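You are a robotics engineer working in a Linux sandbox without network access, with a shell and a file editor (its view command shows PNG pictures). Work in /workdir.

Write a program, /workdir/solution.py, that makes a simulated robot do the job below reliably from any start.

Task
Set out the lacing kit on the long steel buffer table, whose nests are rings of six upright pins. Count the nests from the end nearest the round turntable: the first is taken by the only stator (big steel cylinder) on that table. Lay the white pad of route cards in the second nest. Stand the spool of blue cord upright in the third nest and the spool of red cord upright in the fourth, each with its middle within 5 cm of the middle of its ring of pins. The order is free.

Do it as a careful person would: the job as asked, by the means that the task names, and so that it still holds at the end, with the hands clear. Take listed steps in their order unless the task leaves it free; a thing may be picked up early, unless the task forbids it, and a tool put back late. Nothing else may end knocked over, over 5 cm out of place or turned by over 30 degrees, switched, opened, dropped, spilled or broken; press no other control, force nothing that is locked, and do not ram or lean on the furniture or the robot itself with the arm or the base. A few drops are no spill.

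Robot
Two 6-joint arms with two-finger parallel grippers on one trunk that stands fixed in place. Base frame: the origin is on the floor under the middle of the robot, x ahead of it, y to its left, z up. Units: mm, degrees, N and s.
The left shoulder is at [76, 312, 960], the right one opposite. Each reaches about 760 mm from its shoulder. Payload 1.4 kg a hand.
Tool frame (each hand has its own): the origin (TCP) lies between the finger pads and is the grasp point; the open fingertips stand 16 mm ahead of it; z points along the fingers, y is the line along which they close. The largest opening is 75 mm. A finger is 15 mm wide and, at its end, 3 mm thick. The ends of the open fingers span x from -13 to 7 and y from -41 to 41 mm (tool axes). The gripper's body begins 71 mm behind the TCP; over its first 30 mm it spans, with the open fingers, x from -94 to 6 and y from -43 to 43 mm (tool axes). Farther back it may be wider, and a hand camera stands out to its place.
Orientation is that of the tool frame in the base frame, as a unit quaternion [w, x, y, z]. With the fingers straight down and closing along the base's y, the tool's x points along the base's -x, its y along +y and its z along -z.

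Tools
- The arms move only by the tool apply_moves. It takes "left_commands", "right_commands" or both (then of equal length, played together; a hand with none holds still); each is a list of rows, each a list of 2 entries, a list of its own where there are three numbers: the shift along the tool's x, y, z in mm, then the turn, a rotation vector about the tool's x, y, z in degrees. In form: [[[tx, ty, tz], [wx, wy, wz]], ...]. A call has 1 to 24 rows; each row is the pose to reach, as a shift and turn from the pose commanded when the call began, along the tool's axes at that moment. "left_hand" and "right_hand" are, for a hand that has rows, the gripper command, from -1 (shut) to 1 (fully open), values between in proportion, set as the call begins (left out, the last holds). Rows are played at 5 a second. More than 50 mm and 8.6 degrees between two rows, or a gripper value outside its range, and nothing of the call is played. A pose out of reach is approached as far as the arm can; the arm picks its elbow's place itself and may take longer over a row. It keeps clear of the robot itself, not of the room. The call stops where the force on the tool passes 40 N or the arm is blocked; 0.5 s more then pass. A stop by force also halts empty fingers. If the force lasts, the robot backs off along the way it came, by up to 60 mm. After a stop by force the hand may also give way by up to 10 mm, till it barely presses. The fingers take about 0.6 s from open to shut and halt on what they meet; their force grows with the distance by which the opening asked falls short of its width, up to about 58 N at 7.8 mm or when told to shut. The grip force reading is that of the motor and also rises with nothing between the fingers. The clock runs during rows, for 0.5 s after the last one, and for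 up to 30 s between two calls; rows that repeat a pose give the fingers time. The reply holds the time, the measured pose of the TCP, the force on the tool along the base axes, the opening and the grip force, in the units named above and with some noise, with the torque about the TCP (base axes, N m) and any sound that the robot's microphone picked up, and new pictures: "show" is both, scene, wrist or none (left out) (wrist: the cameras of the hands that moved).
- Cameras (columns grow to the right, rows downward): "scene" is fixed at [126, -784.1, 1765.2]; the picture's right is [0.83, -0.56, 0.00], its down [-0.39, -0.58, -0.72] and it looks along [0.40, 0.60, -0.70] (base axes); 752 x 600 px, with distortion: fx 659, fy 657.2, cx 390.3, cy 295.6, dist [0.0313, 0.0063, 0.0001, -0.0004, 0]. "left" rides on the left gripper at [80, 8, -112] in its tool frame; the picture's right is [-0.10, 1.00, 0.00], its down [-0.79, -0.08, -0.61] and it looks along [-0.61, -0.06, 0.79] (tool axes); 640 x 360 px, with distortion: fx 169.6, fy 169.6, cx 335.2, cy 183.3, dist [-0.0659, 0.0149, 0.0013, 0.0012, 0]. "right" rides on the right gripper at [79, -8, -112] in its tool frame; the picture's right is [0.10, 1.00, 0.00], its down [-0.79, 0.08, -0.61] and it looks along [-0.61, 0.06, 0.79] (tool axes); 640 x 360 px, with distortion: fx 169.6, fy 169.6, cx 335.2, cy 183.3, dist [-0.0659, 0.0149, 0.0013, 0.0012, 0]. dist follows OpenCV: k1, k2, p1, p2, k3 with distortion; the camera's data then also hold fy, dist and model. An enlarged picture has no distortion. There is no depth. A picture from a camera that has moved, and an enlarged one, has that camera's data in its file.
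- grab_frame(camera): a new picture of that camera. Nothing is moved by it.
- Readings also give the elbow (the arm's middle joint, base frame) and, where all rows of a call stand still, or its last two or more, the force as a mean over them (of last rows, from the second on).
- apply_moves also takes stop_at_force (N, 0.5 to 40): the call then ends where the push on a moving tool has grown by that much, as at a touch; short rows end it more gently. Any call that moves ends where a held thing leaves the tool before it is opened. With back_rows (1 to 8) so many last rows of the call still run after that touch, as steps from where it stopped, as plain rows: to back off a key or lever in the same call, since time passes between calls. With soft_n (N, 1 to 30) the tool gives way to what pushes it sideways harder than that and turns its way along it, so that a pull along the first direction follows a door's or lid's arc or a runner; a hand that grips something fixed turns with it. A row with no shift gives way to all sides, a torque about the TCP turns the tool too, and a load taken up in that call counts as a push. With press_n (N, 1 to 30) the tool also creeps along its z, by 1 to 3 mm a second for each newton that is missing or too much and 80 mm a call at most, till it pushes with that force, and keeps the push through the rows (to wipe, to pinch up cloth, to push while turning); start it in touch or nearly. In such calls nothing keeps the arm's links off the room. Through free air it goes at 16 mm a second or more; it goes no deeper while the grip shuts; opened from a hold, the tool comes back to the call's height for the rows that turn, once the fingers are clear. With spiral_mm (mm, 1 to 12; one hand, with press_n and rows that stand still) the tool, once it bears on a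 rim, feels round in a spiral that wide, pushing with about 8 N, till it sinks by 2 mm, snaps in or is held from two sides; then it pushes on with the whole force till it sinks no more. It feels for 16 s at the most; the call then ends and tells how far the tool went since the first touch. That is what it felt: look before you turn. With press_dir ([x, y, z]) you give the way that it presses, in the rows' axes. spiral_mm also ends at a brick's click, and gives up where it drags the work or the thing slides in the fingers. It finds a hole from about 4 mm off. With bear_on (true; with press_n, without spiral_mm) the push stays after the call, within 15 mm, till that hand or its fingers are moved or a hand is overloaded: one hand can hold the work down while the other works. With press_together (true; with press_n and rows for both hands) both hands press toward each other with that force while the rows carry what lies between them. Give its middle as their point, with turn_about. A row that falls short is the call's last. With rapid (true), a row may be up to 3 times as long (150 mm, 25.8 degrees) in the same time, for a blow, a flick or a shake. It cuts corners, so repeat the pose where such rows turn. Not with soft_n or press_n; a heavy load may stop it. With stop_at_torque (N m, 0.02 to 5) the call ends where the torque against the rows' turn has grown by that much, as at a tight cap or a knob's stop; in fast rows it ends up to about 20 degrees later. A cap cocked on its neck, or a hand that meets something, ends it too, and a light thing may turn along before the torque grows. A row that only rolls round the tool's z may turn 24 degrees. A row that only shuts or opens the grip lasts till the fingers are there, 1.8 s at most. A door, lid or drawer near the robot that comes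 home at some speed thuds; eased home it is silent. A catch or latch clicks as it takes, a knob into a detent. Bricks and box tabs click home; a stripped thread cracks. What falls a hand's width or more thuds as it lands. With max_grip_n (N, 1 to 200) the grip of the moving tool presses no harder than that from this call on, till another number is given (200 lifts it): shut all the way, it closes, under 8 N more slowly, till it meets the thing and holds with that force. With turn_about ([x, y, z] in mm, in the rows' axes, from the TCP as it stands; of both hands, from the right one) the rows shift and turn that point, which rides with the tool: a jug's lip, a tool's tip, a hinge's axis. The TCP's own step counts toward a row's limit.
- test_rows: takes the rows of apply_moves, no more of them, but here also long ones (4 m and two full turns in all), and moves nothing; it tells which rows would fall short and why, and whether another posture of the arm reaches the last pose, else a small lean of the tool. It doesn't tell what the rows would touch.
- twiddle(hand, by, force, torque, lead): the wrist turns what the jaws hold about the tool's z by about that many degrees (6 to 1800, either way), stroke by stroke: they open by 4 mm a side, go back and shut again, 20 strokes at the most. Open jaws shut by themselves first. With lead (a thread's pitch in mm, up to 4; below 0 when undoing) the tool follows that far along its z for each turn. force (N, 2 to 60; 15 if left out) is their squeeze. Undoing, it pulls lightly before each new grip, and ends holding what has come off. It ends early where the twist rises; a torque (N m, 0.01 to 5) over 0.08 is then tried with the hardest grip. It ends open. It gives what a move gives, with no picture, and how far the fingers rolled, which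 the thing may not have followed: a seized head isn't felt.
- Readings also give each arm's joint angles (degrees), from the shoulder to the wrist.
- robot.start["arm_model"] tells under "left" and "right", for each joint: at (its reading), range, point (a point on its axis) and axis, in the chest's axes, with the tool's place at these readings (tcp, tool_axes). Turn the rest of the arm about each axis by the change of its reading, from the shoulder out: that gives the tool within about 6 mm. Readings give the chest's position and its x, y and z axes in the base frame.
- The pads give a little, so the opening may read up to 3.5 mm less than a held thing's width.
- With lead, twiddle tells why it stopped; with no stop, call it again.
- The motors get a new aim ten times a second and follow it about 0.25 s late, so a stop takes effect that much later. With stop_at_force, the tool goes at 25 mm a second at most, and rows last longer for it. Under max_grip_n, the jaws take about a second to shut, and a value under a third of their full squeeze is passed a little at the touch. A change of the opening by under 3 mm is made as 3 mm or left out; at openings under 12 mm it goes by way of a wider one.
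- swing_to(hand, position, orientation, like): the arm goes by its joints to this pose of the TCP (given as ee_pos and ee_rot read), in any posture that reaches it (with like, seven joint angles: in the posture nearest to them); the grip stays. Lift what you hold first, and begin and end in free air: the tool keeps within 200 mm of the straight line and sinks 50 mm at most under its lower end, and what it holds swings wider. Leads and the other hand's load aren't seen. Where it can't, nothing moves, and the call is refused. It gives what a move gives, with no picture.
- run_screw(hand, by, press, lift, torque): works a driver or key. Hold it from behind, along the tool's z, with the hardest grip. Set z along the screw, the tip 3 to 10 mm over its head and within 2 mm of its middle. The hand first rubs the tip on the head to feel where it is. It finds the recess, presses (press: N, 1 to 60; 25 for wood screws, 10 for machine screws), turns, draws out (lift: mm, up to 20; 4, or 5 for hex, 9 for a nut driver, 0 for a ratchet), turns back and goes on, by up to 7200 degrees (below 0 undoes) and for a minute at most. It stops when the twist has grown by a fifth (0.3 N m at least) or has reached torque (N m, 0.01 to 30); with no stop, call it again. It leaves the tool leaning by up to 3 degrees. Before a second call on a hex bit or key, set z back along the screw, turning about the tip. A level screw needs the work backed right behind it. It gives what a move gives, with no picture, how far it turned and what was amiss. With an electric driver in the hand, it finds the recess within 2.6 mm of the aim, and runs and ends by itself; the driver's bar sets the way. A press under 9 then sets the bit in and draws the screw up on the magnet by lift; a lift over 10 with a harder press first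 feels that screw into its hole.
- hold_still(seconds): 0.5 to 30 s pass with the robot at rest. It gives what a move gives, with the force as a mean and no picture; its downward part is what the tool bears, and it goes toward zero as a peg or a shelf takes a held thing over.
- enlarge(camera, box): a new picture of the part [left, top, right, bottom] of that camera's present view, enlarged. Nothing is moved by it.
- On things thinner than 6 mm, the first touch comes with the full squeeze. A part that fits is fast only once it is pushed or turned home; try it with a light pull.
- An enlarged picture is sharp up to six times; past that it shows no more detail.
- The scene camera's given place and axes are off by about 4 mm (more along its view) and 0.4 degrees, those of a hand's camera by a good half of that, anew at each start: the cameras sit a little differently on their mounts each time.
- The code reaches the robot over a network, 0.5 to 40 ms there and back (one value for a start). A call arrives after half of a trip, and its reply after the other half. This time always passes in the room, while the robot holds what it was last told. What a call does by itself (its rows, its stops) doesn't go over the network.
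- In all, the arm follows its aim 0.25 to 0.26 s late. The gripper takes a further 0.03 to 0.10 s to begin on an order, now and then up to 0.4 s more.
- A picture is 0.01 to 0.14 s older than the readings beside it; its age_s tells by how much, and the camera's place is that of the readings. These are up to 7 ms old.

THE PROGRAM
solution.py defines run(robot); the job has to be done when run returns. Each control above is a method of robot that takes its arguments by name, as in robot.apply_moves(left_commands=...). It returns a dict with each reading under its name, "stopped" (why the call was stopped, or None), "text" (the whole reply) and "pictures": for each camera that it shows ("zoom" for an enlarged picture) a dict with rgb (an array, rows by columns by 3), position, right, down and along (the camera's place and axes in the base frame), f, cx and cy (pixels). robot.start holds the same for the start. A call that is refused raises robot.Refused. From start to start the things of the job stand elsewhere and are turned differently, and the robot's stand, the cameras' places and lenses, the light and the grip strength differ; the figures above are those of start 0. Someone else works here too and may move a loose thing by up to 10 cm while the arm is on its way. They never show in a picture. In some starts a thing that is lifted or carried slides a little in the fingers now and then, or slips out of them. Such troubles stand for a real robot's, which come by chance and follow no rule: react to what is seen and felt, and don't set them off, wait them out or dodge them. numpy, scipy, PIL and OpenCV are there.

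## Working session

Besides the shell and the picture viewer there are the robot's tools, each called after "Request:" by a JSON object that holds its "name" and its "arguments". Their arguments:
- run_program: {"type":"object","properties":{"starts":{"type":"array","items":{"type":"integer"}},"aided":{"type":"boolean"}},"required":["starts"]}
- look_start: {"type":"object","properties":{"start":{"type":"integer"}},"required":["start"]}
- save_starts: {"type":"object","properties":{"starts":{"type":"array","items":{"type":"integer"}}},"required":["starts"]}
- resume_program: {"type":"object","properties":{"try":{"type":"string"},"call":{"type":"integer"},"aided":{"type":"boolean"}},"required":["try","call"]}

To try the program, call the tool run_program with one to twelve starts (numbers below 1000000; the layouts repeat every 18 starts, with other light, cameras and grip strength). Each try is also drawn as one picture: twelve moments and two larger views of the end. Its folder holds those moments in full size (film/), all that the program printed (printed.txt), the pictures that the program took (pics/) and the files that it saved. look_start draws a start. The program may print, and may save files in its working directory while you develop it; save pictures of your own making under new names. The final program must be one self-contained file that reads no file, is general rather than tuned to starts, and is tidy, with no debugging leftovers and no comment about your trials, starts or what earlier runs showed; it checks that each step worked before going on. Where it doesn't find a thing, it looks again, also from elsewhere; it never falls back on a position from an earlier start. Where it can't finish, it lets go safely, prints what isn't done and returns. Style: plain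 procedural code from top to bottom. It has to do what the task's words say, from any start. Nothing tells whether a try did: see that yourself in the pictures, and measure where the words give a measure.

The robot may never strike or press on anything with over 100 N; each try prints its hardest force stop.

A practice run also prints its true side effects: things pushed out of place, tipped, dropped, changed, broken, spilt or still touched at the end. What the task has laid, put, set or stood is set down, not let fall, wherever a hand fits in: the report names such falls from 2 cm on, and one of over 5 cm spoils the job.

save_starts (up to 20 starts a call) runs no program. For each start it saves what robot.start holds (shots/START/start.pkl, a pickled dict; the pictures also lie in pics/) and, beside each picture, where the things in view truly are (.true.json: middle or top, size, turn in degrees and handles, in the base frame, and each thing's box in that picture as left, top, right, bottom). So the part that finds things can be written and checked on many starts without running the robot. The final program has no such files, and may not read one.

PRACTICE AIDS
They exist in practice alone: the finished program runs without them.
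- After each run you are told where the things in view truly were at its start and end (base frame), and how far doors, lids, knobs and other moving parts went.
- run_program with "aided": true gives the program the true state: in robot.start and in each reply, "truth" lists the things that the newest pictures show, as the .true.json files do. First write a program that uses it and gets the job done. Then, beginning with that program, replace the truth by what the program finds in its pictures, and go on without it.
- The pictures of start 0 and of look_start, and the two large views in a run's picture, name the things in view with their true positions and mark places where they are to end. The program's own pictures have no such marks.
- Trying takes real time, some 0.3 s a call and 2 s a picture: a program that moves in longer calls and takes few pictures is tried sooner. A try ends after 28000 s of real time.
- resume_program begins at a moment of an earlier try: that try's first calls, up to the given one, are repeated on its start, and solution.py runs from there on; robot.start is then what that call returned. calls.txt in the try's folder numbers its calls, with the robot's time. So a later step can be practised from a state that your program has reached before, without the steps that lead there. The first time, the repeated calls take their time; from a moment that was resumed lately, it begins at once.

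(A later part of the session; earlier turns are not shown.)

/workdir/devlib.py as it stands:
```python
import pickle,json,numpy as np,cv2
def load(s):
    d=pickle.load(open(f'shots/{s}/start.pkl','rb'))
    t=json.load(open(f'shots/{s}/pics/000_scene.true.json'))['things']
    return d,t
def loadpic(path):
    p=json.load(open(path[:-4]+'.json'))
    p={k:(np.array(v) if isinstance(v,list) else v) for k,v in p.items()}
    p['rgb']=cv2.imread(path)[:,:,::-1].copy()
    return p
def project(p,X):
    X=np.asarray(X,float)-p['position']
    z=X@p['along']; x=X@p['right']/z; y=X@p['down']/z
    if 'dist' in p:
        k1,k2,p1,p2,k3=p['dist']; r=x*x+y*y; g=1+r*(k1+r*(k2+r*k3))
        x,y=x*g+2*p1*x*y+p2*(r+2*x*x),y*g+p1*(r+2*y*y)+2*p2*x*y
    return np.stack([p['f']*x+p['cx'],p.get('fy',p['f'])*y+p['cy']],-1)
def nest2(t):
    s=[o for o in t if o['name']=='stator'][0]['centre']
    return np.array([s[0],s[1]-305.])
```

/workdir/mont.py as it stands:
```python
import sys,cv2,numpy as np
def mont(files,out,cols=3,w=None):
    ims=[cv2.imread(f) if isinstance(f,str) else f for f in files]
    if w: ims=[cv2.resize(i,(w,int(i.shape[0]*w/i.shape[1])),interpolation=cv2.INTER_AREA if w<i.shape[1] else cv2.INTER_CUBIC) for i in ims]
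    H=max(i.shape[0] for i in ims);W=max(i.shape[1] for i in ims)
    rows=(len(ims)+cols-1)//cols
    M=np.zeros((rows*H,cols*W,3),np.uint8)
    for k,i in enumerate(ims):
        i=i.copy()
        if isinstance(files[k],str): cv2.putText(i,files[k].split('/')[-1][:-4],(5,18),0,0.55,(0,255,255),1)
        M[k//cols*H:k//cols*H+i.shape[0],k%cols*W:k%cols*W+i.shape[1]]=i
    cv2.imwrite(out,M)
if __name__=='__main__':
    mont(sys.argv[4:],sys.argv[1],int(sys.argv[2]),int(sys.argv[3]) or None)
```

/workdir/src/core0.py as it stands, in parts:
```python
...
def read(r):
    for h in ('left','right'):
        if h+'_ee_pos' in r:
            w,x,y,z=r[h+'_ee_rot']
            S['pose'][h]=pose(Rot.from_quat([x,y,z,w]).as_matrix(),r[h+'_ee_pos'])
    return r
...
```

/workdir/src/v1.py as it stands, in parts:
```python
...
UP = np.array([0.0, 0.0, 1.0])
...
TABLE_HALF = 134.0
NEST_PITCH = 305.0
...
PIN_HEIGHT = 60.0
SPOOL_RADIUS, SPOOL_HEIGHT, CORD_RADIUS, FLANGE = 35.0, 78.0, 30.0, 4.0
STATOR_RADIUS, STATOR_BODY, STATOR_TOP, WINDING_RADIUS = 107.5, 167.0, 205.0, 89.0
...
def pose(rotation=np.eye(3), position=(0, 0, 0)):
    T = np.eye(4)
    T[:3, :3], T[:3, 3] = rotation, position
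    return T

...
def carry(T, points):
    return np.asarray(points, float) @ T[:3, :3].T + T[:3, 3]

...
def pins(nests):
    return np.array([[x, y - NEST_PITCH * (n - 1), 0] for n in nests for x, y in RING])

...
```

View /workdir/pics/m.png

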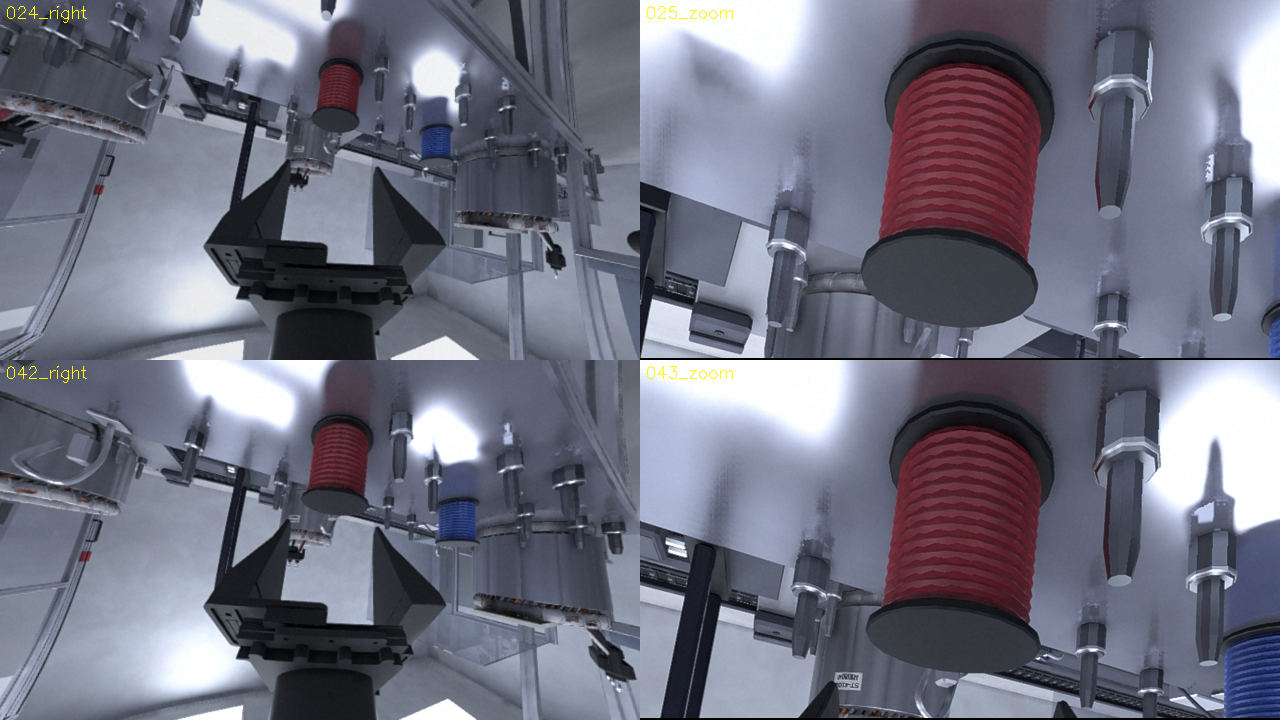

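```bash
cd /workdir; cat > src/k1.py <<'E'

HANDS = ("left", "right")
SIDE = {"left": 1, "right": -1}
WRIST = np.array([-44.4, 0.0, -166.2])
UPPER_ARM, FOREARM, FOREARM_SET, WRIST_LINK = 264.0, 252.3, 13.76, 74.0
JOINT_LOW = np.array([-140, -88, FOREARM_SET + 10, -88, -88, -118])
JOINT_HIGH = np.array([140, 118, 175, 88, 88, 118])
FULL_OPENING = 75.0


def poses(rotations, positions):
    shape = np.broadcast_shapes(np.shape(rotations)[:-2], np.shape(positions)[:-1])
    T = np.zeros(shape + (4, 4))
    T[..., :3, :3], T[..., :3, 3], T[..., 3, 3] = rotations, positions, 1
    return T


def facing(azimuth, pitch, roll=0):
    angles = np.stack(np.broadcast_arrays(azimuth, np.add(pitch, 90), roll), -1)
    return Rotation.from_euler("ZYZ", angles.reshape(-1, 3), degrees=True).as_matrix().reshape(angles.shape + (3,))


def turns(degrees):
    degrees = np.array(degrees, float)
    return Rotation.from_rotvec(degrees.reshape(-1, 3), degrees=True).as_matrix().reshape(degrees.shape + (3,))


def difference(A, B):
    """The shift and the turn, along the base's axes, that lead from the poses A to the poses B."""
    R = B[..., :3, :3] @ np.swapaxes(A[..., :3, :3], -1, -2)
    spin = Rotation.from_matrix(R.reshape(-1, 3, 3)).as_rotvec(degrees=True).reshape(R.shape[:-1])
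    return np.concatenate([np.broadcast_to(B[..., :3, 3] - A[..., :3, 3], spin.shape), spin], -1)


def moved(T, step):
    step = np.asarray(step, float)
    return poses(turns(step[..., 3:]) @ T[..., :3, :3], T[..., :3, 3] + step[..., :3])


def shifted(T, shift):
    return poses(T[..., :3, :3], T[..., :3, 3] + shift)


def between(A, B, count):
    shares = np.arange(1, count + 1)[:, None] / count
    return moved(A[..., None, :, :], difference(A, B)[..., None, :] * shares)


def dot(a, b):
    return (a * b).sum(-1, keepdims=True)


def size(vectors):
    return np.linalg.norm(vectors, axis=-1)


def arm_base(hand):
    return np.array([60.0, 300.0 * SIDE[hand], 960.0])


def arm_posture(hand, T):
    """For tool poses T: the six joint angles, and the places of the shoulder, the elbow and the two wrist joints."""
    wrist = T[..., :3, 3] + T[..., :3, :3] @ WRIST
    out = (wrist - arm_base(hand)) * [1, 1, 0]
    out /= size(out)[..., None]
    side = np.cross(UP, out)
    ahead = T[..., :3, 2]
    swing = np.arcsin(np.clip(dot(ahead, side), -0.9999, 0.9999))
    link = (ahead - np.sin(swing) * side) / np.cos(swing)
    shoulder = arm_base(hand) + 20 * out
    knuckle = wrist - WRIST_LINK * link
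    span = size(knuckle - shoulder)[..., None]
    bend = np.arccos(np.clip((span ** 2 - UPPER_ARM ** 2 - FOREARM ** 2) / (2 * UPPER_ARM * FOREARM), -1, 1))
    lean = np.arctan2(dot(knuckle - shoulder, out), dot(knuckle - shoulder, UP))
    lean -= np.arctan2(FOREARM * np.sin(bend), UPPER_ARM + FOREARM * np.cos(bend))
    elbow = shoulder + UPPER_ARM * (np.sin(lean) * out + np.cos(lean) * UP)
    bend += np.radians(FOREARM_SET)
    nod = (np.arctan2(dot(link, out), dot(link, UP)) - lean - bend + np.pi) % (2 * np.pi) - np.pi
    axis = np.cross(side, link)
    roll = np.arctan2(-dot(T[..., :3, 1], axis), dot(T[..., :3, 0], axis))
    angles = np.concatenate([np.arctan2(out[..., 1:2], out[..., :1]), lean, bend, nod, swing, roll], -1)
    return np.degrees(angles), (shoulder, elbow, knuckle, wrist)


def gripper_balls(hand, opening):
    """The gripper as rows of x, y, z and radius in the tool frame."""
    balls = [[83, 8 * SIDE[hand], -116, 22], [45, 4 * SIDE[hand], -130, 14], [10, 0, -130, 14]]
    balls += [[-44, 0, z, 34] for z in (-110, -140)]
    balls += [[x, y, -86, 19] for x in (-78, -44, -10) for y in (-27, 0, 27)]
    for z, width, count in ((13, 13, 2), (2, 21, 2), (-12, 31, 2), (-28, 43, 3), (-46, 60, 3), (-62, 95, 4)):
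        radius = 2 + 0.16 * (16 - z)
        for x in np.linspace(5 - radius, 5 - width + radius, count):
            balls += [[x, sign * (opening / 2 + radius), z, radius + 1] for sign in (-1, 1)]
    return np.array(balls, float)


def fixtures():
    """What is built on the table, as upright cylinders: x, y, radius, bottom and top in the table's frame."""
    found = [[0, 0, STATOR_RADIUS, 0, STATOR_BODY], [0, 0, 103, 0, STATOR_TOP], [-88, 20, 40, 0, 310]]
    found += [[x, y, 8, 0, PIN_HEIGHT] for x, y, _ in pins(range(1, 6))]
    found += [[113, 128 - NEST_PITCH * n, 24, 0, 85] for n in range(5)]
    found += [[0, -4 * NEST_PITCH, 140, 0, SPOOL_HEIGHT]]
    return np.array(found, float)


def gaps(table, cylinders, centres, radii):
    """How far each ball is from the table, from what lies behind it, and from the cylinders."""
    local = carry(np.linalg.inv(table), centres).astype(np.float32)
    x, y, z = local[..., 0], local[..., 1], local[..., 2]

    def corner(a, b):
        return np.hypot(np.maximum(a, 0), np.maximum(b, 0)) + np.minimum(np.maximum(a, b), 0)

    gap = np.minimum(corner(-TABLE_HALF - x, z), 175 - x)
    for cx, cy, radius, bottom, top in cylinders.astype(np.float32):
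        if y.min() - 150 < cy < y.max() + 150:
            gap = np.minimum(gap, corner(np.hypot(x - cx, y - cy) - radius, np.maximum(z - top, bottom - z)))
    return gap - radii


def ease(hand, T, balls, table, cylinders):
    """How much room the arm has at the tool poses T, in mm; a joint near its limit counts as little room."""
    angles, (shoulder, elbow, knuckle, wrist) = arm_posture(hand, T)
    links = [elbow + share * (knuckle - elbow) for share in (0, 0.25, 0.5, 0.75, 1)] + [wrist, (shoulder + elbow) / 2]
    centres = balls[:, :3] @ np.swapaxes(T[..., :3, :3], -1, -2) + T[..., None, :3, 3]
    centres = np.concatenate([centres, np.stack(links, -2)], -2)
    room = gaps(table, cylinders, centres, np.r_[balls[:, 3], np.full(len(links), 45.0)]).min(-1)
    slack = np.minimum(angles - JOINT_LOW, JOINT_HIGH - angles).min(-1)
    stretch = np.maximum(size(knuckle - shoulder) - UPPER_ARM - FOREARM, 0)
    return np.minimum(room, 3 * slack - stretch)


def plan_route(start, goal, room_at, tilt):
    """Poses that lead from start to goal by a short way with room to spare, and the least room on that way."""
    rng = np.random.default_rng(0)

    def judge(vias, count):
        stops = np.concatenate([np.broadcast_to(start, vias[:, :1].shape), vias, np.broadcast_to(goal, vias[:, :1].shape)], 1)
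        steps = difference(stops[:, :-1], stops[:, 1:])
        lengths = np.hypot(size(steps[..., :3]), 3 * size(steps[..., 3:]))
        room = room_at(between(stops[:, :-1], stops[:, 1:], count))
        tightness = (np.maximum(35 - room, 0) / 8) ** 2 + 3 * np.maximum(5 - room, 0)
        return (lengths * (1 + tightness.mean(-1))).sum(1) + 20 * tightness.max((1, 2)), room.min((1, 2))

    best = between(start, goal, 3)[None, :2]
    least = judge(best, 16)[1][0]
    for spread in (1, 1, 0.6, 0.6, 0.4, 0.3, 0.2, 0.1):
        if least > 33:
            break
        steps = rng.standard_normal((120, 2, 6)) * spread * [70, 70, 70, tilt, tilt, 15]
        steps[:len(best)] = 0
        vias = moved(best[np.arange(120) % len(best)], steps)
        best = vias[np.argsort(judge(vias, 8)[0])[:5]]
        least = judge(best[:1], 24)[1][0]
    return [*best[0], goal], least
E
cat > t6.py <<'E'
exec(open('src/v1.py').read());exec(open('src/k1.py').read())
import devlib as D,time
np.set_printoptions(suppress=True,precision=1,linewidth=170)
for s in (0,9,13,14,16):
    d,t=D.load(s);c=D.nest2(t);table=pose(position=[c[0],c[1]+305,1000])
    for h in HANDS:
        w,x,y,z=d[h+'_ee_rot'];T=pose(Rotation.from_quat([x,y,z,w]).as_matrix(),d[h+'_ee_pos'])
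        a,_=arm_posture(h,T)
        f=partial(ease,h,balls=gripper_balls(h,75),table=table,cylinders=fixtures())
        G=pose(facing(-20*SIDE[h],45),[370,200*SIDE[h],1170])
        t0=time.time();r,least=plan_route(T,G,f,15)
        print(s,h,a,d[h+'_joint angles'],f(T),f(G),least,time.time()-t0)
        print('    ',T[:3,3],[ (v[:3,3],np.degrees(np.arcsin(-v[2,2])).round()) for v in r])
E
python3 t6.py
```

```text
0 left [36.2  1.5 90.6 87.7  0.5 35.9] [-36.2, 1.3, 0.0, 90.7, 87.6, 90.6, -36.0] 1.0345878946444174 60.98746888518858 9.571688433782242 0.32312941551208496
     [ 236.6  463.3 1034.8] [(array([259. , 401.3, 930.5]), np.float64(40.0)), (array([ 309.9,  332.3, 1006.4]), np.float64(51.0)), (array([ 370.,  200., 1170.]), np.float64(45.0))]
0 right [-15.4   7.5 119.1  53.7   0.  -15.8] [-15.5, 7.4, 0.0, 119.1, 53.7, 89.9, -15.8] 9.2425537109375 60.98746888518858 15.949386596679688 0.32311463356018066
     [ 291.2 -376.   884. ] [(array([ 191.6, -282.6, 1011.5]), np.float64(50.0)), (array([ 225.3, -267. , 1052.8]), np.float64(50.0)), (array([ 370., -200., 1170.]), np.float64(45.0))]
9 left [-11.    4.5  87.7  87.7  -0.3 -11. ] [11.0, 4.4, 0.0, 87.8, 87.7, 89.6, 10.9] 0.8911634098979988 60.98746888518858 8.929631376738698 0.3404996395111084
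     [ 298.5  244.2 1033.4] [(array([263.8, 230.5, 967.8]), np.float64(33.0)), (array([ 285.4,  212.3, 1030.5]), np.float64(50.0)), (array([ 370.,  200., 1170.]), np.float64(45.0))]
9 right [-36.2   1.3  90.8  87.6   0.2 -35.8] [-36.2, 1.3, 0.0, 90.8, 87.6, 89.7, -35.8] 1.3134783372086645 60.98746888518858 9.193646301639333 0.32812023162841797
     [ 237.5 -461.2 1034.2] [(array([ 275.5, -382.7,  975.8]), np.float64(32.0)), (array([ 302.2, -295.4, 1056.7]), np.float64(47.0)), (array([ 370., -200., 1170.]), np.float64(45.0))]
13 left [ 0.2 26.6 93.1 59.9 -0.2  0. ] [-0.3, 26.6, 0.0, 93.2, 59.9, 89.8, -0.1] 3.5110321044921875 60.98746888518858 12.440017700195312 0.3239924907684326
     [397.9 300.8 886. ] [(array([ 255.2,  255. , 1021.1]), np.float64(43.0)), (array([ 263. ,  231.9, 1059. ]), np.float64(45.0)), (array([ 370.,  200., 1170.]), np.float64(45.0))]
13 right [  0.3   8.  118.1  53.1  -0.5  -0.2] [0.3, 7.9, 0.0, 118.2, 53.1, 90.5, -0.2] 93.10232543945312 60.98746888518858 60.98746888518875 0.0025529861450195312
     [ 308.9 -300.2  884.8] [(array([ 329.3, -266.8,  979.9]), np.float64(74.0)), (array([ 349.6, -233.4, 1074.9]), np.float64(60.0)), (array([ 370., -200., 1170.]), np.float64(45.0))]
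14 left [-11.3   7.3 118.1  55.3  -0.5 -10.9] [11.3, 7.2, 0.0, 118.1, 55.3, 89.6, 10.9] 4.51251220703125 60.98746888518858 11.702316284179688 0.4282197952270508
     [295.3 243.2 889.4] [(array([181.1, 241.7, 992.7]), np.float64(51.0)), (array([ 255. ,  237.7, 1065. ]), np.float64(44.0)), (array([ 370.,  200., 1170.]), np.float64(45.0))]
14 right [-15.4   7.2 119.   53.2   0.7 -15.8] [-15.5, 7.1, 0.0, 119.1, 53.1, 89.3, -15.9] 7.3473968505859375 60.98746888518858 14.425689697265625 0.3953824043273926
     [ 294.7 -375.4  885. ] [(array([ 172.5, -290.9, 1006.1]), np.float64(54.0)), (array([ 331.6, -221.6, 1141.7]), np.float64(41.0)), (array([ 370., -200., 1170.]), np.float64(45.0))]
16 left [ 15.3   7.5 119.1  53.5   0.5  15.8] [-15.4, 7.4, 0.0, 119.1, 53.6, 90.4, -15.9] 8.845458984375 60.98746888518858 15.923370361328125 0.4483821392059326
     [291.6 377.5 883.9] [(array([ 191.5,  308.3, 1032. ]), np.float64(45.0)), (array([ 292.7,  253.6, 1101.6]), np.float64(45.0)), (array([ 370.,  200., 1170.]), np.float64(45.0))]
16 right [ 11.    8.6 120.   51.2   0.3  11. ] [10.9, 8.5, 0.0, 120.1, 51.1, 89.6, 10.9] 1.7719879150390625 60.98746888518858 9.4671630859375 0.49663496017456055
     [ 299.4 -244.1  874.5] [(array([ 179.3, -238.3,  984.7]), np.float64(46.0)), (array([ 259.2, -208.4, 1066.5]), np.float64(41.0)), (array([ 370., -200., 1170.]), np.float64(45.0))]
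```

```bash
cd /workdir; python3 - <<'E'
s=open('src/k1.py').read()
a=s.index('def fixtures');b=s.index('def plan_route')
s=s[:a]+'''def column(place, radius, height):
    """An upright cylinder that stands at this place: x, y, radius, bottom and top."""
    return [place[0], place[1], radius, place[2], place[2] + height]


def fixtures(table):
    """What is built on the table, and the robot's stand, as upright cylinders."""
    parts = [([0, 0, 0], STATOR_RADIUS, STATOR_BODY), ([0, 0, 0], 103, STATOR_TOP), ([-88, 20, 0], 40, 310)]
    parts += [(foot, 8, PIN_HEIGHT) for foot in pins(range(1, 6))]
    parts += [([113, 128 - NEST_PITCH * n, 0], 24, 85) for n in range(5)]
    parts += [([0, -4 * NEST_PITCH, 0], 140, SPOOL_HEIGHT)]
    stand = [column([-60, y, 0], 190, 915) for y in (-300, 0, 300)] + [column([60, y, 0], 50, 1000) for y in (-300, 300)]
    return [column(carry(table, place), radius, height) for place, radius, height in parts] + stand


def corner(a, b):
    return np.hypot(np.maximum(a, 0), np.maximum(b, 0)) + np.minimum(np.maximum(a, b), 0)


def gaps(table, cylinders, points):
    """How far each point is from the table, from what lies behind it, and from the cylinders."""
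    local = carry(np.linalg.inv(table), points)
    gap = np.minimum(corner(-TABLE_HALF - local[..., 0], local[..., 2]), 175 - local[..., 0]).astype(np.float32)
    x, y, z = np.moveaxis(points, -1, 0).astype(np.float32)
    for cx, cy, radius, bottom, top in np.array(cylinders, np.float32):
        if y.min() - radius - 100 < cy < y.max() + radius + 100:
            gap = np.minimum(gap, corner(np.hypot(x - cx, y - cy) - radius, np.maximum(z - top, bottom - z)))
    return gap


def ease(hand, T, balls, table, cylinders):
    """How much room the arm has at the tool poses T, in mm; a joint near its limit counts as little room."""
    angles, (shoulder, elbow, knuckle, wrist) = arm_posture(hand, T)
    centres = balls[:, :3] @ np.swapaxes(T[..., :3, :3], -1, -2) + T[..., None, :3, 3]
    links = np.stack([elbow + share * (knuckle - elbow) for share in (0, 0.25, 0.5, 0.75, 1)] + [wrist], -2)
    room = (gaps(table, cylinders, centres) - balls[:, 3]).min(-1)
    room = np.minimum(room, gaps(table, cylinders, links).min(-1) - 45)
    offsets, upper = centres - shoulder[..., None, :], (elbow - shoulder)[..., None, :]
    own = size(offsets - upper * np.clip(dot(offsets, upper) / UPPER_ARM ** 2, 0, 1)) - balls[:, 3] - 35
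    slack = np.minimum(angles - JOINT_LOW, JOINT_HIGH - angles).min(-1)
    stretch = np.maximum(size(knuckle - shoulder) - UPPER_ARM - FOREARM, 0)
    return np.minimum(np.minimum(room, own.min(-1)), 3 * slack - stretch)


'''+s[b:]
open('src/k1.py','w').write(s)
E
sed -i 's/fixtures()/fixtures(table)/' t6.py; python3 t6.py | grep -v "^   " | cut -c1-200
cat > src/e2.py <<'E'

import pickle
from types import SimpleNamespace
def note(cell, reply):
    for hand in HANDS:
        if hand + "_ee_pos" in reply:
            w, x, y, z = reply[hand + "_ee_rot"]
            cell.read[hand] = pose(Rotation.from_quat([x, y, z, w]).as_matrix(), reply[hand + "_ee_pos"])
    return reply
def follow(cell, hand, stops, pace=35, **options):
    path, last = [], cell.read[hand]
    for stop in stops:
        step = difference(last, stop)
        path += list(between(last, stop, int(max(size(step[:3]) / pace, size(step[3:]) * 6 / pace)) + 1))
        last = stop
    for first in range(0, len(path), 24):
        part = np.linalg.inv(cell.read[hand]) @ np.array(path[first:first + 24])
        rows = [[T[:3, 3].tolist(), Rotation.from_matrix(T[:3, :3]).as_rotvec(degrees=True).tolist()] for T in part]
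        reply = note(cell, cell.robot.apply_moves(**{hand + "_commands": rows}, **options))
        if reply["stopped"]:
            print('STOP',reply["stopped"]);return False
    return True
def run(robot):
    np.set_printoptions(suppress=True,precision=1,linewidth=170)
    cell=SimpleNamespace(robot=robot,read={})
    note(cell,robot.start)
    tr=robot.start['truth']
    st=[o for o in tr if o['name']=='stator'][0]['centre']
    table=pose(position=[st[0],st[1],1000])
    n=[None]+[np.array([st[0],st[1]-305*k,1000.]) for k in range(5)]
    sp=sorted([np.array(o['centre']) for o in tr if 'spool' in o['name'] and o['centre'][1]>-600],key=lambda c:c[1])
    pad=np.array([o for o in tr if 'pad' in o['name']][0]['centre'])
    cyl=fixtures(table)+[column(c-[0,0,39],35,78) for c in sp]+[column(pad-[0,0,5],91,10)]
    red,blue=sp
    log=[]
    def go(h,T,shot=True):
        f=partial(ease,h,balls=gripper_balls(h,75),table=table,cylinders=cyl)
        if f(T)<12: print('skip',T[:3,3],f(T));return
        r,least=plan_route(cell.read[h],T,f,15)
        follow(cell,h,r);e=[difference(cell.read[h],T)]
        follow(cell,h,[T]);e.append(difference(cell.read[h],T))
        print(h,T[:3,3],round(float(f(T))),round(least),*e)
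        if shot:
            p=robot.grab_frame(camera=h)['pictures'][h]
            log.append((h,cell.read[h].copy(),p))
    def look(h,target,pitch,daz=0,back=110,roll=0):
        d=target-arm_base(h);R=facing(np.degrees(np.arctan2(d[1],d[0]))+daz,pitch,roll)
        go(h,pose(R,target-R[:,2]*back))
    up=np.array([0,0,76.])
    h='right'
    look(h,red+[0,0,37],45,0,130);look(h,red+[0,0,37],45,0,75);look(h,red+[0,0,37],45,25,90);look(h,red+[0,0,37],45,-25,90)
    look(h,n[4]+up,45,0,130);look(h,n[4]+up,45,0,70);look(h,n[4]+up*1.8,30,0,60)
    look(h,blue+[0,0,77],35,0,110);look(h,n[3]+up*2,45,0,0)
    go(h,pose(facing(-20,45),[330,-420,1150]))
    h='left'
    look(h,blue+[0,0,37],45,0,130);look(h,blue+[0,0,37],45,0,75);look(h,red+[0,0,77],35,0,110);look(h,n[2]+up*2,45,0,0)
    c=pad+[-52,-60,0]
    for az,pit,roll,back,dz in((10,0,-90,90,60),(25,0,-90,70,0),(25,0,90,90,0),(25,20,-90,70,60)):
        R=facing(az,pit,roll);go(h,pose(R,c-R[:,2]*back+[0,0,dz]))
    look(h,n[2]+[-40,0,170],50,0,0,-90);look(h,n[2]+[-40,0,140],60,0,0,-90)
    go(h,pose(facing(-20,45),[320,300,1150]))
    pickle.dump((table,log),open('log.pkl','wb'))
E
cat src/v1.py src/k1.py src/e2.py > solution.py
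```

```text
0 left [36.2  1.5 90.6 87.7  0.5 35.9] [-36.2, 1.3, 0.0, 90.7, 87.6, 90.6, -36.0] 1.0345878946444174 60.98746888518858 8.744012566886994 0.43071722984313965
0 right [-15.4   7.5 119.1  53.7   0.  -15.8] [-15.5, 7.4, 0.0, 119.1, 53.7, 89.9, -15.8] 9.242551803588867 60.98746888518858 15.526451110839844 0.5008716583251953
9 left [-11.    4.5  87.7  87.7  -0.3 -11. ] [11.0, 4.4, 0.0, 87.8, 87.7, 89.6, 10.9] 0.8911634098979988 60.98746888518858 6.959447231678411 0.5389566421508789
9 right [-36.2   1.3  90.8  87.6   0.2 -35.8] [-36.2, 1.3, 0.0, 90.8, 87.6, 89.7, -35.8] 1.3134783372086645 60.98746888518858 10.009111820495377 0.5314426422119141
13 left [ 0.2 26.6 93.1 59.9 -0.2  0. ] [-0.3, 26.6, 0.0, 93.2, 59.9, 89.8, -0.1] 3.5110321044921875 60.98746888518858 12.378007888793945 0.5080969333648682
13 right [  0.3   8.  118.1  53.1  -0.5  -0.2] [0.3, 7.9, 0.0, 118.2, 53.1, 90.5, -0.2] 80.69915777908008 60.98746888518858 60.98746888518875 0.004038810729980469
14 left [-11.3   7.3 118.1  55.3  -0.5 -10.9] [11.3, 7.2, 0.0, 118.1, 55.3, 89.6, 10.9] 4.512508392333984 60.98746888518858 11.097013473510742 0.5524842739105225
14 right [-15.4   7.2 119.   53.2   0.7 -15.8] [-15.5, 7.1, 0.0, 119.1, 53.1, 89.3, -15.9] 7.347394943237305 60.98746888518858 14.369625091552734 0.5245671272277832
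16 left [ 15.3   7.5 119.1  53.5   0.5  15.8] [-15.4, 7.4, 0.0, 119.1, 53.6, 90.4, -15.9] 8.845460891723633 60.98746888518858 15.148761749267578 0.4293079376220703
16 right [ 11.    8.6 120.   51.2   0.3  11. ] [10.9, 8.5, 0.0, 120.1, 51.1, 89.6, 10.9] 1.7719917297363281 60.98746888518858 10.159038543701172 0.38067626953125
```

Request:
{"name": "run_program", "arguments": {"starts": [2,7,9], "aided": true}}

```text
start 2: the program ran to its end; ended at 69 s after 53 calls; force stops 0; side effects: none; picture: runs/006_start2/film.png
truly, at the start (base frame, mm): lacing cord spool middle [534.0, -169.0, 1039.0], turned 105.0 degrees; buffer table fourth nest top [532.0, -500.0, 1000.0], turned 90.0 degrees; lacing cord spool middle [568.0, 101.0, 1039.0], turned -127.0 degrees; buffer table third nest top [532.0, -195.0, 1000.0], turned 90.0 degrees; pad of route cards middle [530.0, 350.0, 1210.0], turned 90.0 degrees; buffer table second nest top [532.0, 110.0, 1000.0], turned 90.0 degrees; stator middle [532.0, 415.0, 1152.0], turned 78.0 degrees; lacing cord spool middle [532.0, -709.0, 1039.0], turned 90.0 degrees
truly, at the end (base frame, mm): lacing cord spool middle [534.0, -169.0, 1039.0], turned 105.0 degrees; buffer table fourth nest top [532.0, -500.0, 1000.0], turned 90.0 degrees; lacing cord spool middle [568.0, 101.0, 1039.0], turned -127.0 degrees; buffer table third nest top [532.0, -195.0, 1000.0], turned 90.0 degrees; pad of route cards middle [530.0, 350.0, 1210.0], turned 90.0 degrees; buffer table second nest top [532.0, 110.0, 1000.0], turned 90.0 degrees; stator middle [532.0, 415.0, 1152.0], turned 78.0 degrees; lacing cord spool middle [532.0, -709.0, 1039.0], turned 90.0 degrees
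right [ 445.4 -193.5 1167.9] 63 14 [ 0.8  0.1 -0.2 -0.1  0.7  0.4] [ 0.2  0.6 -0.1 -0.  -0.4 -0. ]
right [ 482.9 -183.1 1129. ] 44 44 [ 2.2  0.3 -4.   0.1  0.  -0.2] [-0.5  0.5 -1.3  0.1  0.  -0.1]
right [ 485.6 -210.3 1139.6] 56 45 [-1.7 -2.3  4.8  0.2  0.2  0.1] [-0.4  1.3  0.1 -0.3 -0.1  0. ]
right [ 471.2 -158.4 1139.6] 56 55 [ 0.4 -0.6 -0.3 -0.1 -0.2 -0.6] [ 0.2 -0.7 -0.4 -0.5 -0.  -0.1]
right [ 447.4 -464.1 1167.9] 59 54 [ 2.4 -1.  -3.3  0.8  0.2  0.8] [-0.5  0.1 -0.6 -0.  -0.1 -0.1]
right [ 486.4 -480.7 1125.5] 73 58 [ 2.9  0.3 -3.7  0.   0.1  0. ] [ 0.   0.1  0.6 -0.   0.   0. ]
right [ 484.2 -479.7 1166.8] 102 73 [-3.4  0.6  7.2 -0.3 -0.9 -0.2] [-0.   0.5  2.9  0.1 -0.1 -0.1]
skip [ 497.3   45.2 1179.1] -50.76893971149871
right [ 532. -195. 1152.] 23 23 [-1.3  1.2 -8.2  0.   1.1  0.2] [-1.4 -0.2  7.5  0.3 -1.   0.2]
right [ 330. -420. 1150.] 70 37 [-1.3  0.4 -4.3 -0.1  0.8  0.1] [ 1.5  0.1  1.  -0.3  0.1 -0.3]
left [ 482.4  134.5 1167.9] 44 10 [ 0.1 -1.9 -2.8  0.1  0.5 -0.6] [ 0.1 -0.3 -1.6 -0.1  0.3  0. ]
left [ 518.6  120.3 1129. ] 44 43 [ 2.5 -1.  -0.9  0.2 -0.   0.1] [ 0.   2.   4.9 -0.1 -0.6  0.2]
skip [ 469.9 -105.6 1179.1] -64.31483124870402
skip [ 532.  110. 1152.] -40.37667276382995
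left [ 389.4  274.4 1270. ] 53 43 [-3.7 -0.3 -0.4 -0.4 -0.6  0.2] [ 0.5  0.3  0.6  0.1 -0.1  0.3]
left [ 414.6  260.4 1210. ] 51 44 [ 0.8  0.2 -2.3  0.5  0.9 -0.3] [-0.3  0.2  1.6 -0.  -0.1 -0.3]
left [ 396.4  252.  1210. ] 67 43 [-0.6  0.1 -0.8  0.1  0.2 -0.3] [-1.3  1.   0.3 -0.  -0.  -0.2]
left [ 418.4  262.2 1293.9] 31 31 [ 3.3 -2.8 -3.6 -0.3 -0.2  0.2] [ 1.4 -0.8 -2.1  0.9  0.3 -0.1]
left [ 492.  110. 1170.] 47 30 [-1.9 -2.3 -3.1  0.1  0.8 -0.8] [-0.3  0.8  0.3  0.1 -0.4  0.3]
skip [ 492.  110. 1140.] -1.306255436038441
left [ 320.  300. 1150.] 51 45 [-2.3  0.9  3.   0.2  0.   0.4] [ 0.3  0.1  0.6 -0.2 -0.2  0.4]

start 7: the program crashed; ended at 67 s after 49 calls; force stops 0; side effects: none; picture: runs/006_start7/film.png
truly, at the start (base frame, mm): lacing cord spool middle [577.0, -162.0, 1039.0], turned 8.0 degrees; buffer table fourth nest top [532.0, -500.0, 1000.0], turned 90.0 degrees; lacing cord spool middle [501.0, 51.0, 1039.0], turned 50.0 degrees; buffer table third nest top [532.0, -195.0, 1000.0], turned 90.0 degrees; pad of route cards middle [530.0, 350.0, 1210.0], turned 90.0 degrees; buffer table second nest top [532.0, 110.0, 1000.0], turned 90.0 degrees; stator middle [532.0, 415.0, 1152.0], turned 78.0 degrees
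truly, at the end (base frame, mm): lacing cord spool middle [577.0, -162.0, 1039.0], turned 8.0 degrees; buffer table fourth nest top [532.0, -500.0, 1000.0], turned 90.0 degrees; lacing cord spool middle [501.0, 51.0, 1039.0], turned 50.0 degrees; buffer table third nest top [532.0, -195.0, 1000.0], turned 90.0 degrees; pad of route cards middle [530.0, 350.0, 1210.0], turned 90.0 degrees; stator middle [532.0, 415.0, 1152.0], turned 78.0 degrees; lacing cord spool middle [532.0, -769.0, 1039.0], turned 90.0 degrees
.3] [-0.4  0.3 -1.5  0.2  0.2  0.1]
right [ 525.8 -175.7 1129. ] 44 44 [ 2.1  1.  -1.4  0.2 -0.2  0.1] [ 0.6  0.6  2.   0.3 -0.5  0.1]
right [ 528.2 -202.9 1139.6] 14 14 [-3.2 -3.  -0.3  0.1  0.6  0.3] [-1.5 -0.1  6.  -0.3 -1.   0.1]
right [ 514.3 -150.9 1139.6] 14 14 [ 1.2  2.  -6.1 -0.7  0.9 -0.8] [-0.5 -0.1  0.8  0.  -0.3  0. ]
right [ 447.4 -464.1 1167.9] 59 19 [ 4.6 -1.2  1.5  0.4 -0.4  0.9] [ 0.4 -1.3 -4.8  0.4  0.5  0.1]
right [ 486.4 -480.7 1125.5] 73 58 [ 2.  -1.4 -2.8 -0.  -0.1 -0.4] [ 0.3  0.7 -0.4 -0.  -0.  -0.3]
right [ 484.2 -479.7 1166.8] 102 74 [-4.5  1.8  7.9 -0.4 -0.6 -0.1] [-0.8  0.1  4.1 -0.2 -0.1 -0.1]
right [ 430.5   -5.1 1179.1] 92 92 [-1.4  3.3 -4.5 -0.1  0.9  1. ] [ 0.2 -0.6 -0.8  0.2  0.1 -0.2]
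right [ 532. -195. 1152.] 23 23 [ 0.  -3.7  1.6  0.1 -0.  -0.6] [-1.1 -1.4 -2.5  0.   0.2 -0.2]
right [ 330. -420. 1150.] 70 23 [-5.1  2.6 -1.3  0.4 -0.   0.5] [ 1.  -0.8  1.1  0.2 -0.1  0.2]
left [ 421.    96.2 1167.9] 60 10 [ 0.9 -2.2 -1.8 -0.   0.5 -0. ] [ 0.7  2.3  0.   0.  -0.2  0. ]
left [ 454.8   77.1 1129. ] 44 44 [ 1.9 -0.2 -4.   0.  -0.2 -0.2] [-1.4  1.1  3.5 -0.1 -0.2  0.1]
skip [ 509.8 -102.  1179.1] -83.20598246724222
skip [ 532.  110. 1152.] -40.37667276382995
left [ 389.4  274.4 1270. ] 53 44 [-1.3 -0.4  1.4 -0.1  0.2  0.5] [-1.3 -0.5  2.7 -0.1  0.1  0.3]
left [ 414.6  260.4 1210. ] 51 43 [ 3.2 -1.1 -4.4  0.5 -0.2 -0.5] [ 0.3  0.1  2.4 -0.1  0.  -0. ]
left [ 396.4  252.  1210. ] 67 43 [ 0.3 -0.  -1.1 -0.1 -0.  -0.1] [-0.1 -0.   0.3 -0.1 -0.  -0.1]
Traceback (most recent call last):
  File "solution.py", line 508, in run
    R=facing(az,pit,roll);go(h,pose(R,c-R[:,2]*back+[0,0,dz]))
                          ~~^^^^^^^^^^^^^^^^^^^^^^^^^^^^^^^^^^
  File "solution.py", line 489, in go
    follow(cell,h,r);e=[difference(cell.read[h],T)]
    ~~~~~~^^^^^^^^^^
  File "solution.py", line 468, in follow
    reply = note(cell, cell.robot.apply_moves(**{hand + "_commands": rows}, **options))
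                       ~~~~~~~~~~~~~~~~~~~~~~^^^^^^^^^^^^^^^^^^^^^^^^^^^^^^^^^^^^^^^^^
Refused: row 1 steps farther than a row can; nothing moved

start 9: the program crashed; ended at 53 s after 47 calls; force stops 0; side effects: none; picture: runs/006_start9/film.png
truly, at the start (base frame, mm): lacing cord spool middle [520.0, -224.0, 1039.0], turned -77.0 degrees; buffer table fourth nest top [482.0, -500.0, 1000.0], turned 90.0 degrees; lacing cord spool middle [447.0, 135.0, 1039.0], turned -30.0 degrees; buffer table third nest top [482.0, -195.0, 1000.0], turned 90.0 degrees; pad of route cards middle [480.0, 350.0, 1210.0], turned 90.0 degrees; buffer table second nest top [482.0, 110.0, 1000.0], turned 90.0 degrees; stator middle [482.0, 415.0, 1152.0], turned 78.0 degrees
truly, at the end (base frame, mm): lacing cord spool middle [520.0, -163.0, 1039.0], turned -74.0 degrees; buffer table fourth nest top [482.0, -500.0, 1000.0], turned 90.0 degrees; lacing cord spool middle [447.0, 135.0, 1039.0], turned -30.0 degrees; buffer table third nest top [482.0, -195.0, 1000.0], turned 90.0 degrees; pad of route cards middle [480.0, 350.0, 1210.0], turned 90.0 degrees; buffer table second nest top [482.0, 110.0, 1000.0], turned 90.0 degrees; stator middle [482.0, 415.0, 1152.0], turned 78.0 degrees
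-239.  1167.9] 65 9 [ 3.   2.8  0.   0.5 -0.5  0.4] [-1.6  0.5 -3.4 -0.2  0.8  0. ]
right [ 467.7 -232.6 1129. ] 44 44 [ 1.5 -0.7 -0.4 -0.3  0.2 -0.3] [-0.2 -0.4  3.6 -0.  -0.4 -0.1]
right [ 467.5 -259.9 1139.6] 58 41 [-2.8 -2.6 -1.2  0.   0.3  0.4] [-2.   0.8  1.2 -0.1 -0.1  0.1]
right [ 458.7 -206.9 1139.6] 58 54 [ 2.9  0.6 -1.4 -0.1  0.2 -1. ] [ 0.  -0.3 -0.4 -0.1 -0.2  0.3]
right [ 398.9 -460.6 1167.9] 65 54 [ 1.4 -2.  -0.8  0.5  0.2  0.7] [-1.4 -0.3  0.8 -0.  -0.2 -0.1]
right [ 437.3 -478.8 1125.5] 73 65 [ 1.  -0.1 -3.5  0.1  0.1 -0.2] [ 0.8 -0.1 -0.6  0.  -0.2 -0.2]
right [ 435.  -477.7 1166.8] 104 74 [-2.1 -0.   5.  -0.6 -0.5 -0.1] [-0.6  0.7  2.4 -0.3 -0.2 -0.3]
right [ 387.1   67.7 1179.1] 69 69 [-3.6  3.  -2.1 -0.3  1.3  1.1] [-0.8 -0.5  0.7  0.3  0.1 -0.1]
right [ 482. -195. 1152.] 60 60 [ 0.2 -1.4  0.5  0.2 -0.3 -0.5] [-1.1 -0.9  1.1  0.2 -0.2 -0.3]
right [ 330. -420. 1150.] 70 58 [-1.5 -0.1 -1.1  0.1  0.3  0.4] [ 0.3 -0.2  0.   0.1 -0.1  0.1]
left [ 362.4  171.1 1167.9] 63 7 [-1.3  0.2 -0.9  0.2  0.2 -0.3] [-0.5  0.2 -0.5  0.1  0.1 -0.1]
left [ 398.2  155.8 1129. ] 44 44 [ 2.9 -0.7 -2.9 -0.1  0.1  0.1] [ 0.1  0.3  0.4 -0.2  0.2  0. ]
skip [ 460.6 -156.3 1179.1] -86.04360736886935
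left [ 482.  110. 1152.] 61 42 [-1.2 -0.8  2.3  0.2 -0.3 -0.1] [-1.5  1.8  3.6 -0.  -0.3  0.1]
left [ 339.4  274.4 1270. ] 53 47 [ 1.5  0.5 -1.5 -0.5 -0.2  0.3] [ 0.4 -1.  -0.4  0.2 -0.1  0. ]
left [ 364.6  260.4 1210. ] 51 44 [-0.9 -0.8 -3.3  0.4  0.4  0.1] [-0.5  0.6 -0.2  0.1  0.   0.2]
Traceback (most recent call last):
  File "solution.py", line 508, in run
    R=facing(az,pit,roll);go(h,pose(R,c-R[:,2]*back+[0,0,dz]))
                          ~~^^^^^^^^^^^^^^^^^^^^^^^^^^^^^^^^^^
  File "solution.py", line 489, in go
    follow(cell,h,r);e=[difference(cell.read[h],T)]
    ~~~~~~^^^^^^^^^^
  File "solution.py", line 468, in follow
    reply = note(cell, cell.robot.apply_moves(**{hand + "_commands": rows}, **options))
                       ~~~~~~~~~~~~~~~~~~~~~~^^^^^^^^^^^^^^^^^^^^^^^^^^^^^^^^^^^^^^^^^
Refused: row 1 steps farther than a row can; nothing moved
```

```bash
cd /workdir; ls runs/006_start2/pics | grep png | tr '\n' ' '; python3 mont.py pics/m.png 3 560 $(ls runs/006_start2/pics/*_{left,right}.png | grep -v 000_ | sed -n '2p;4p;6p;8p;10p;12p;13p;14p;15p;16p;17p;11p')
```

```text
000_left.png 000_right.png 000_scene.png 004_right.png 007_right.png 010_right.png 014_right.png 017_right.png 021_right.png 024_right.png 028_right.png 031_right.png 035_left.png 038_left.png 042_left.png 045_left.png 050_left.png 055_left.png 059_left.png 063_left.png 
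```

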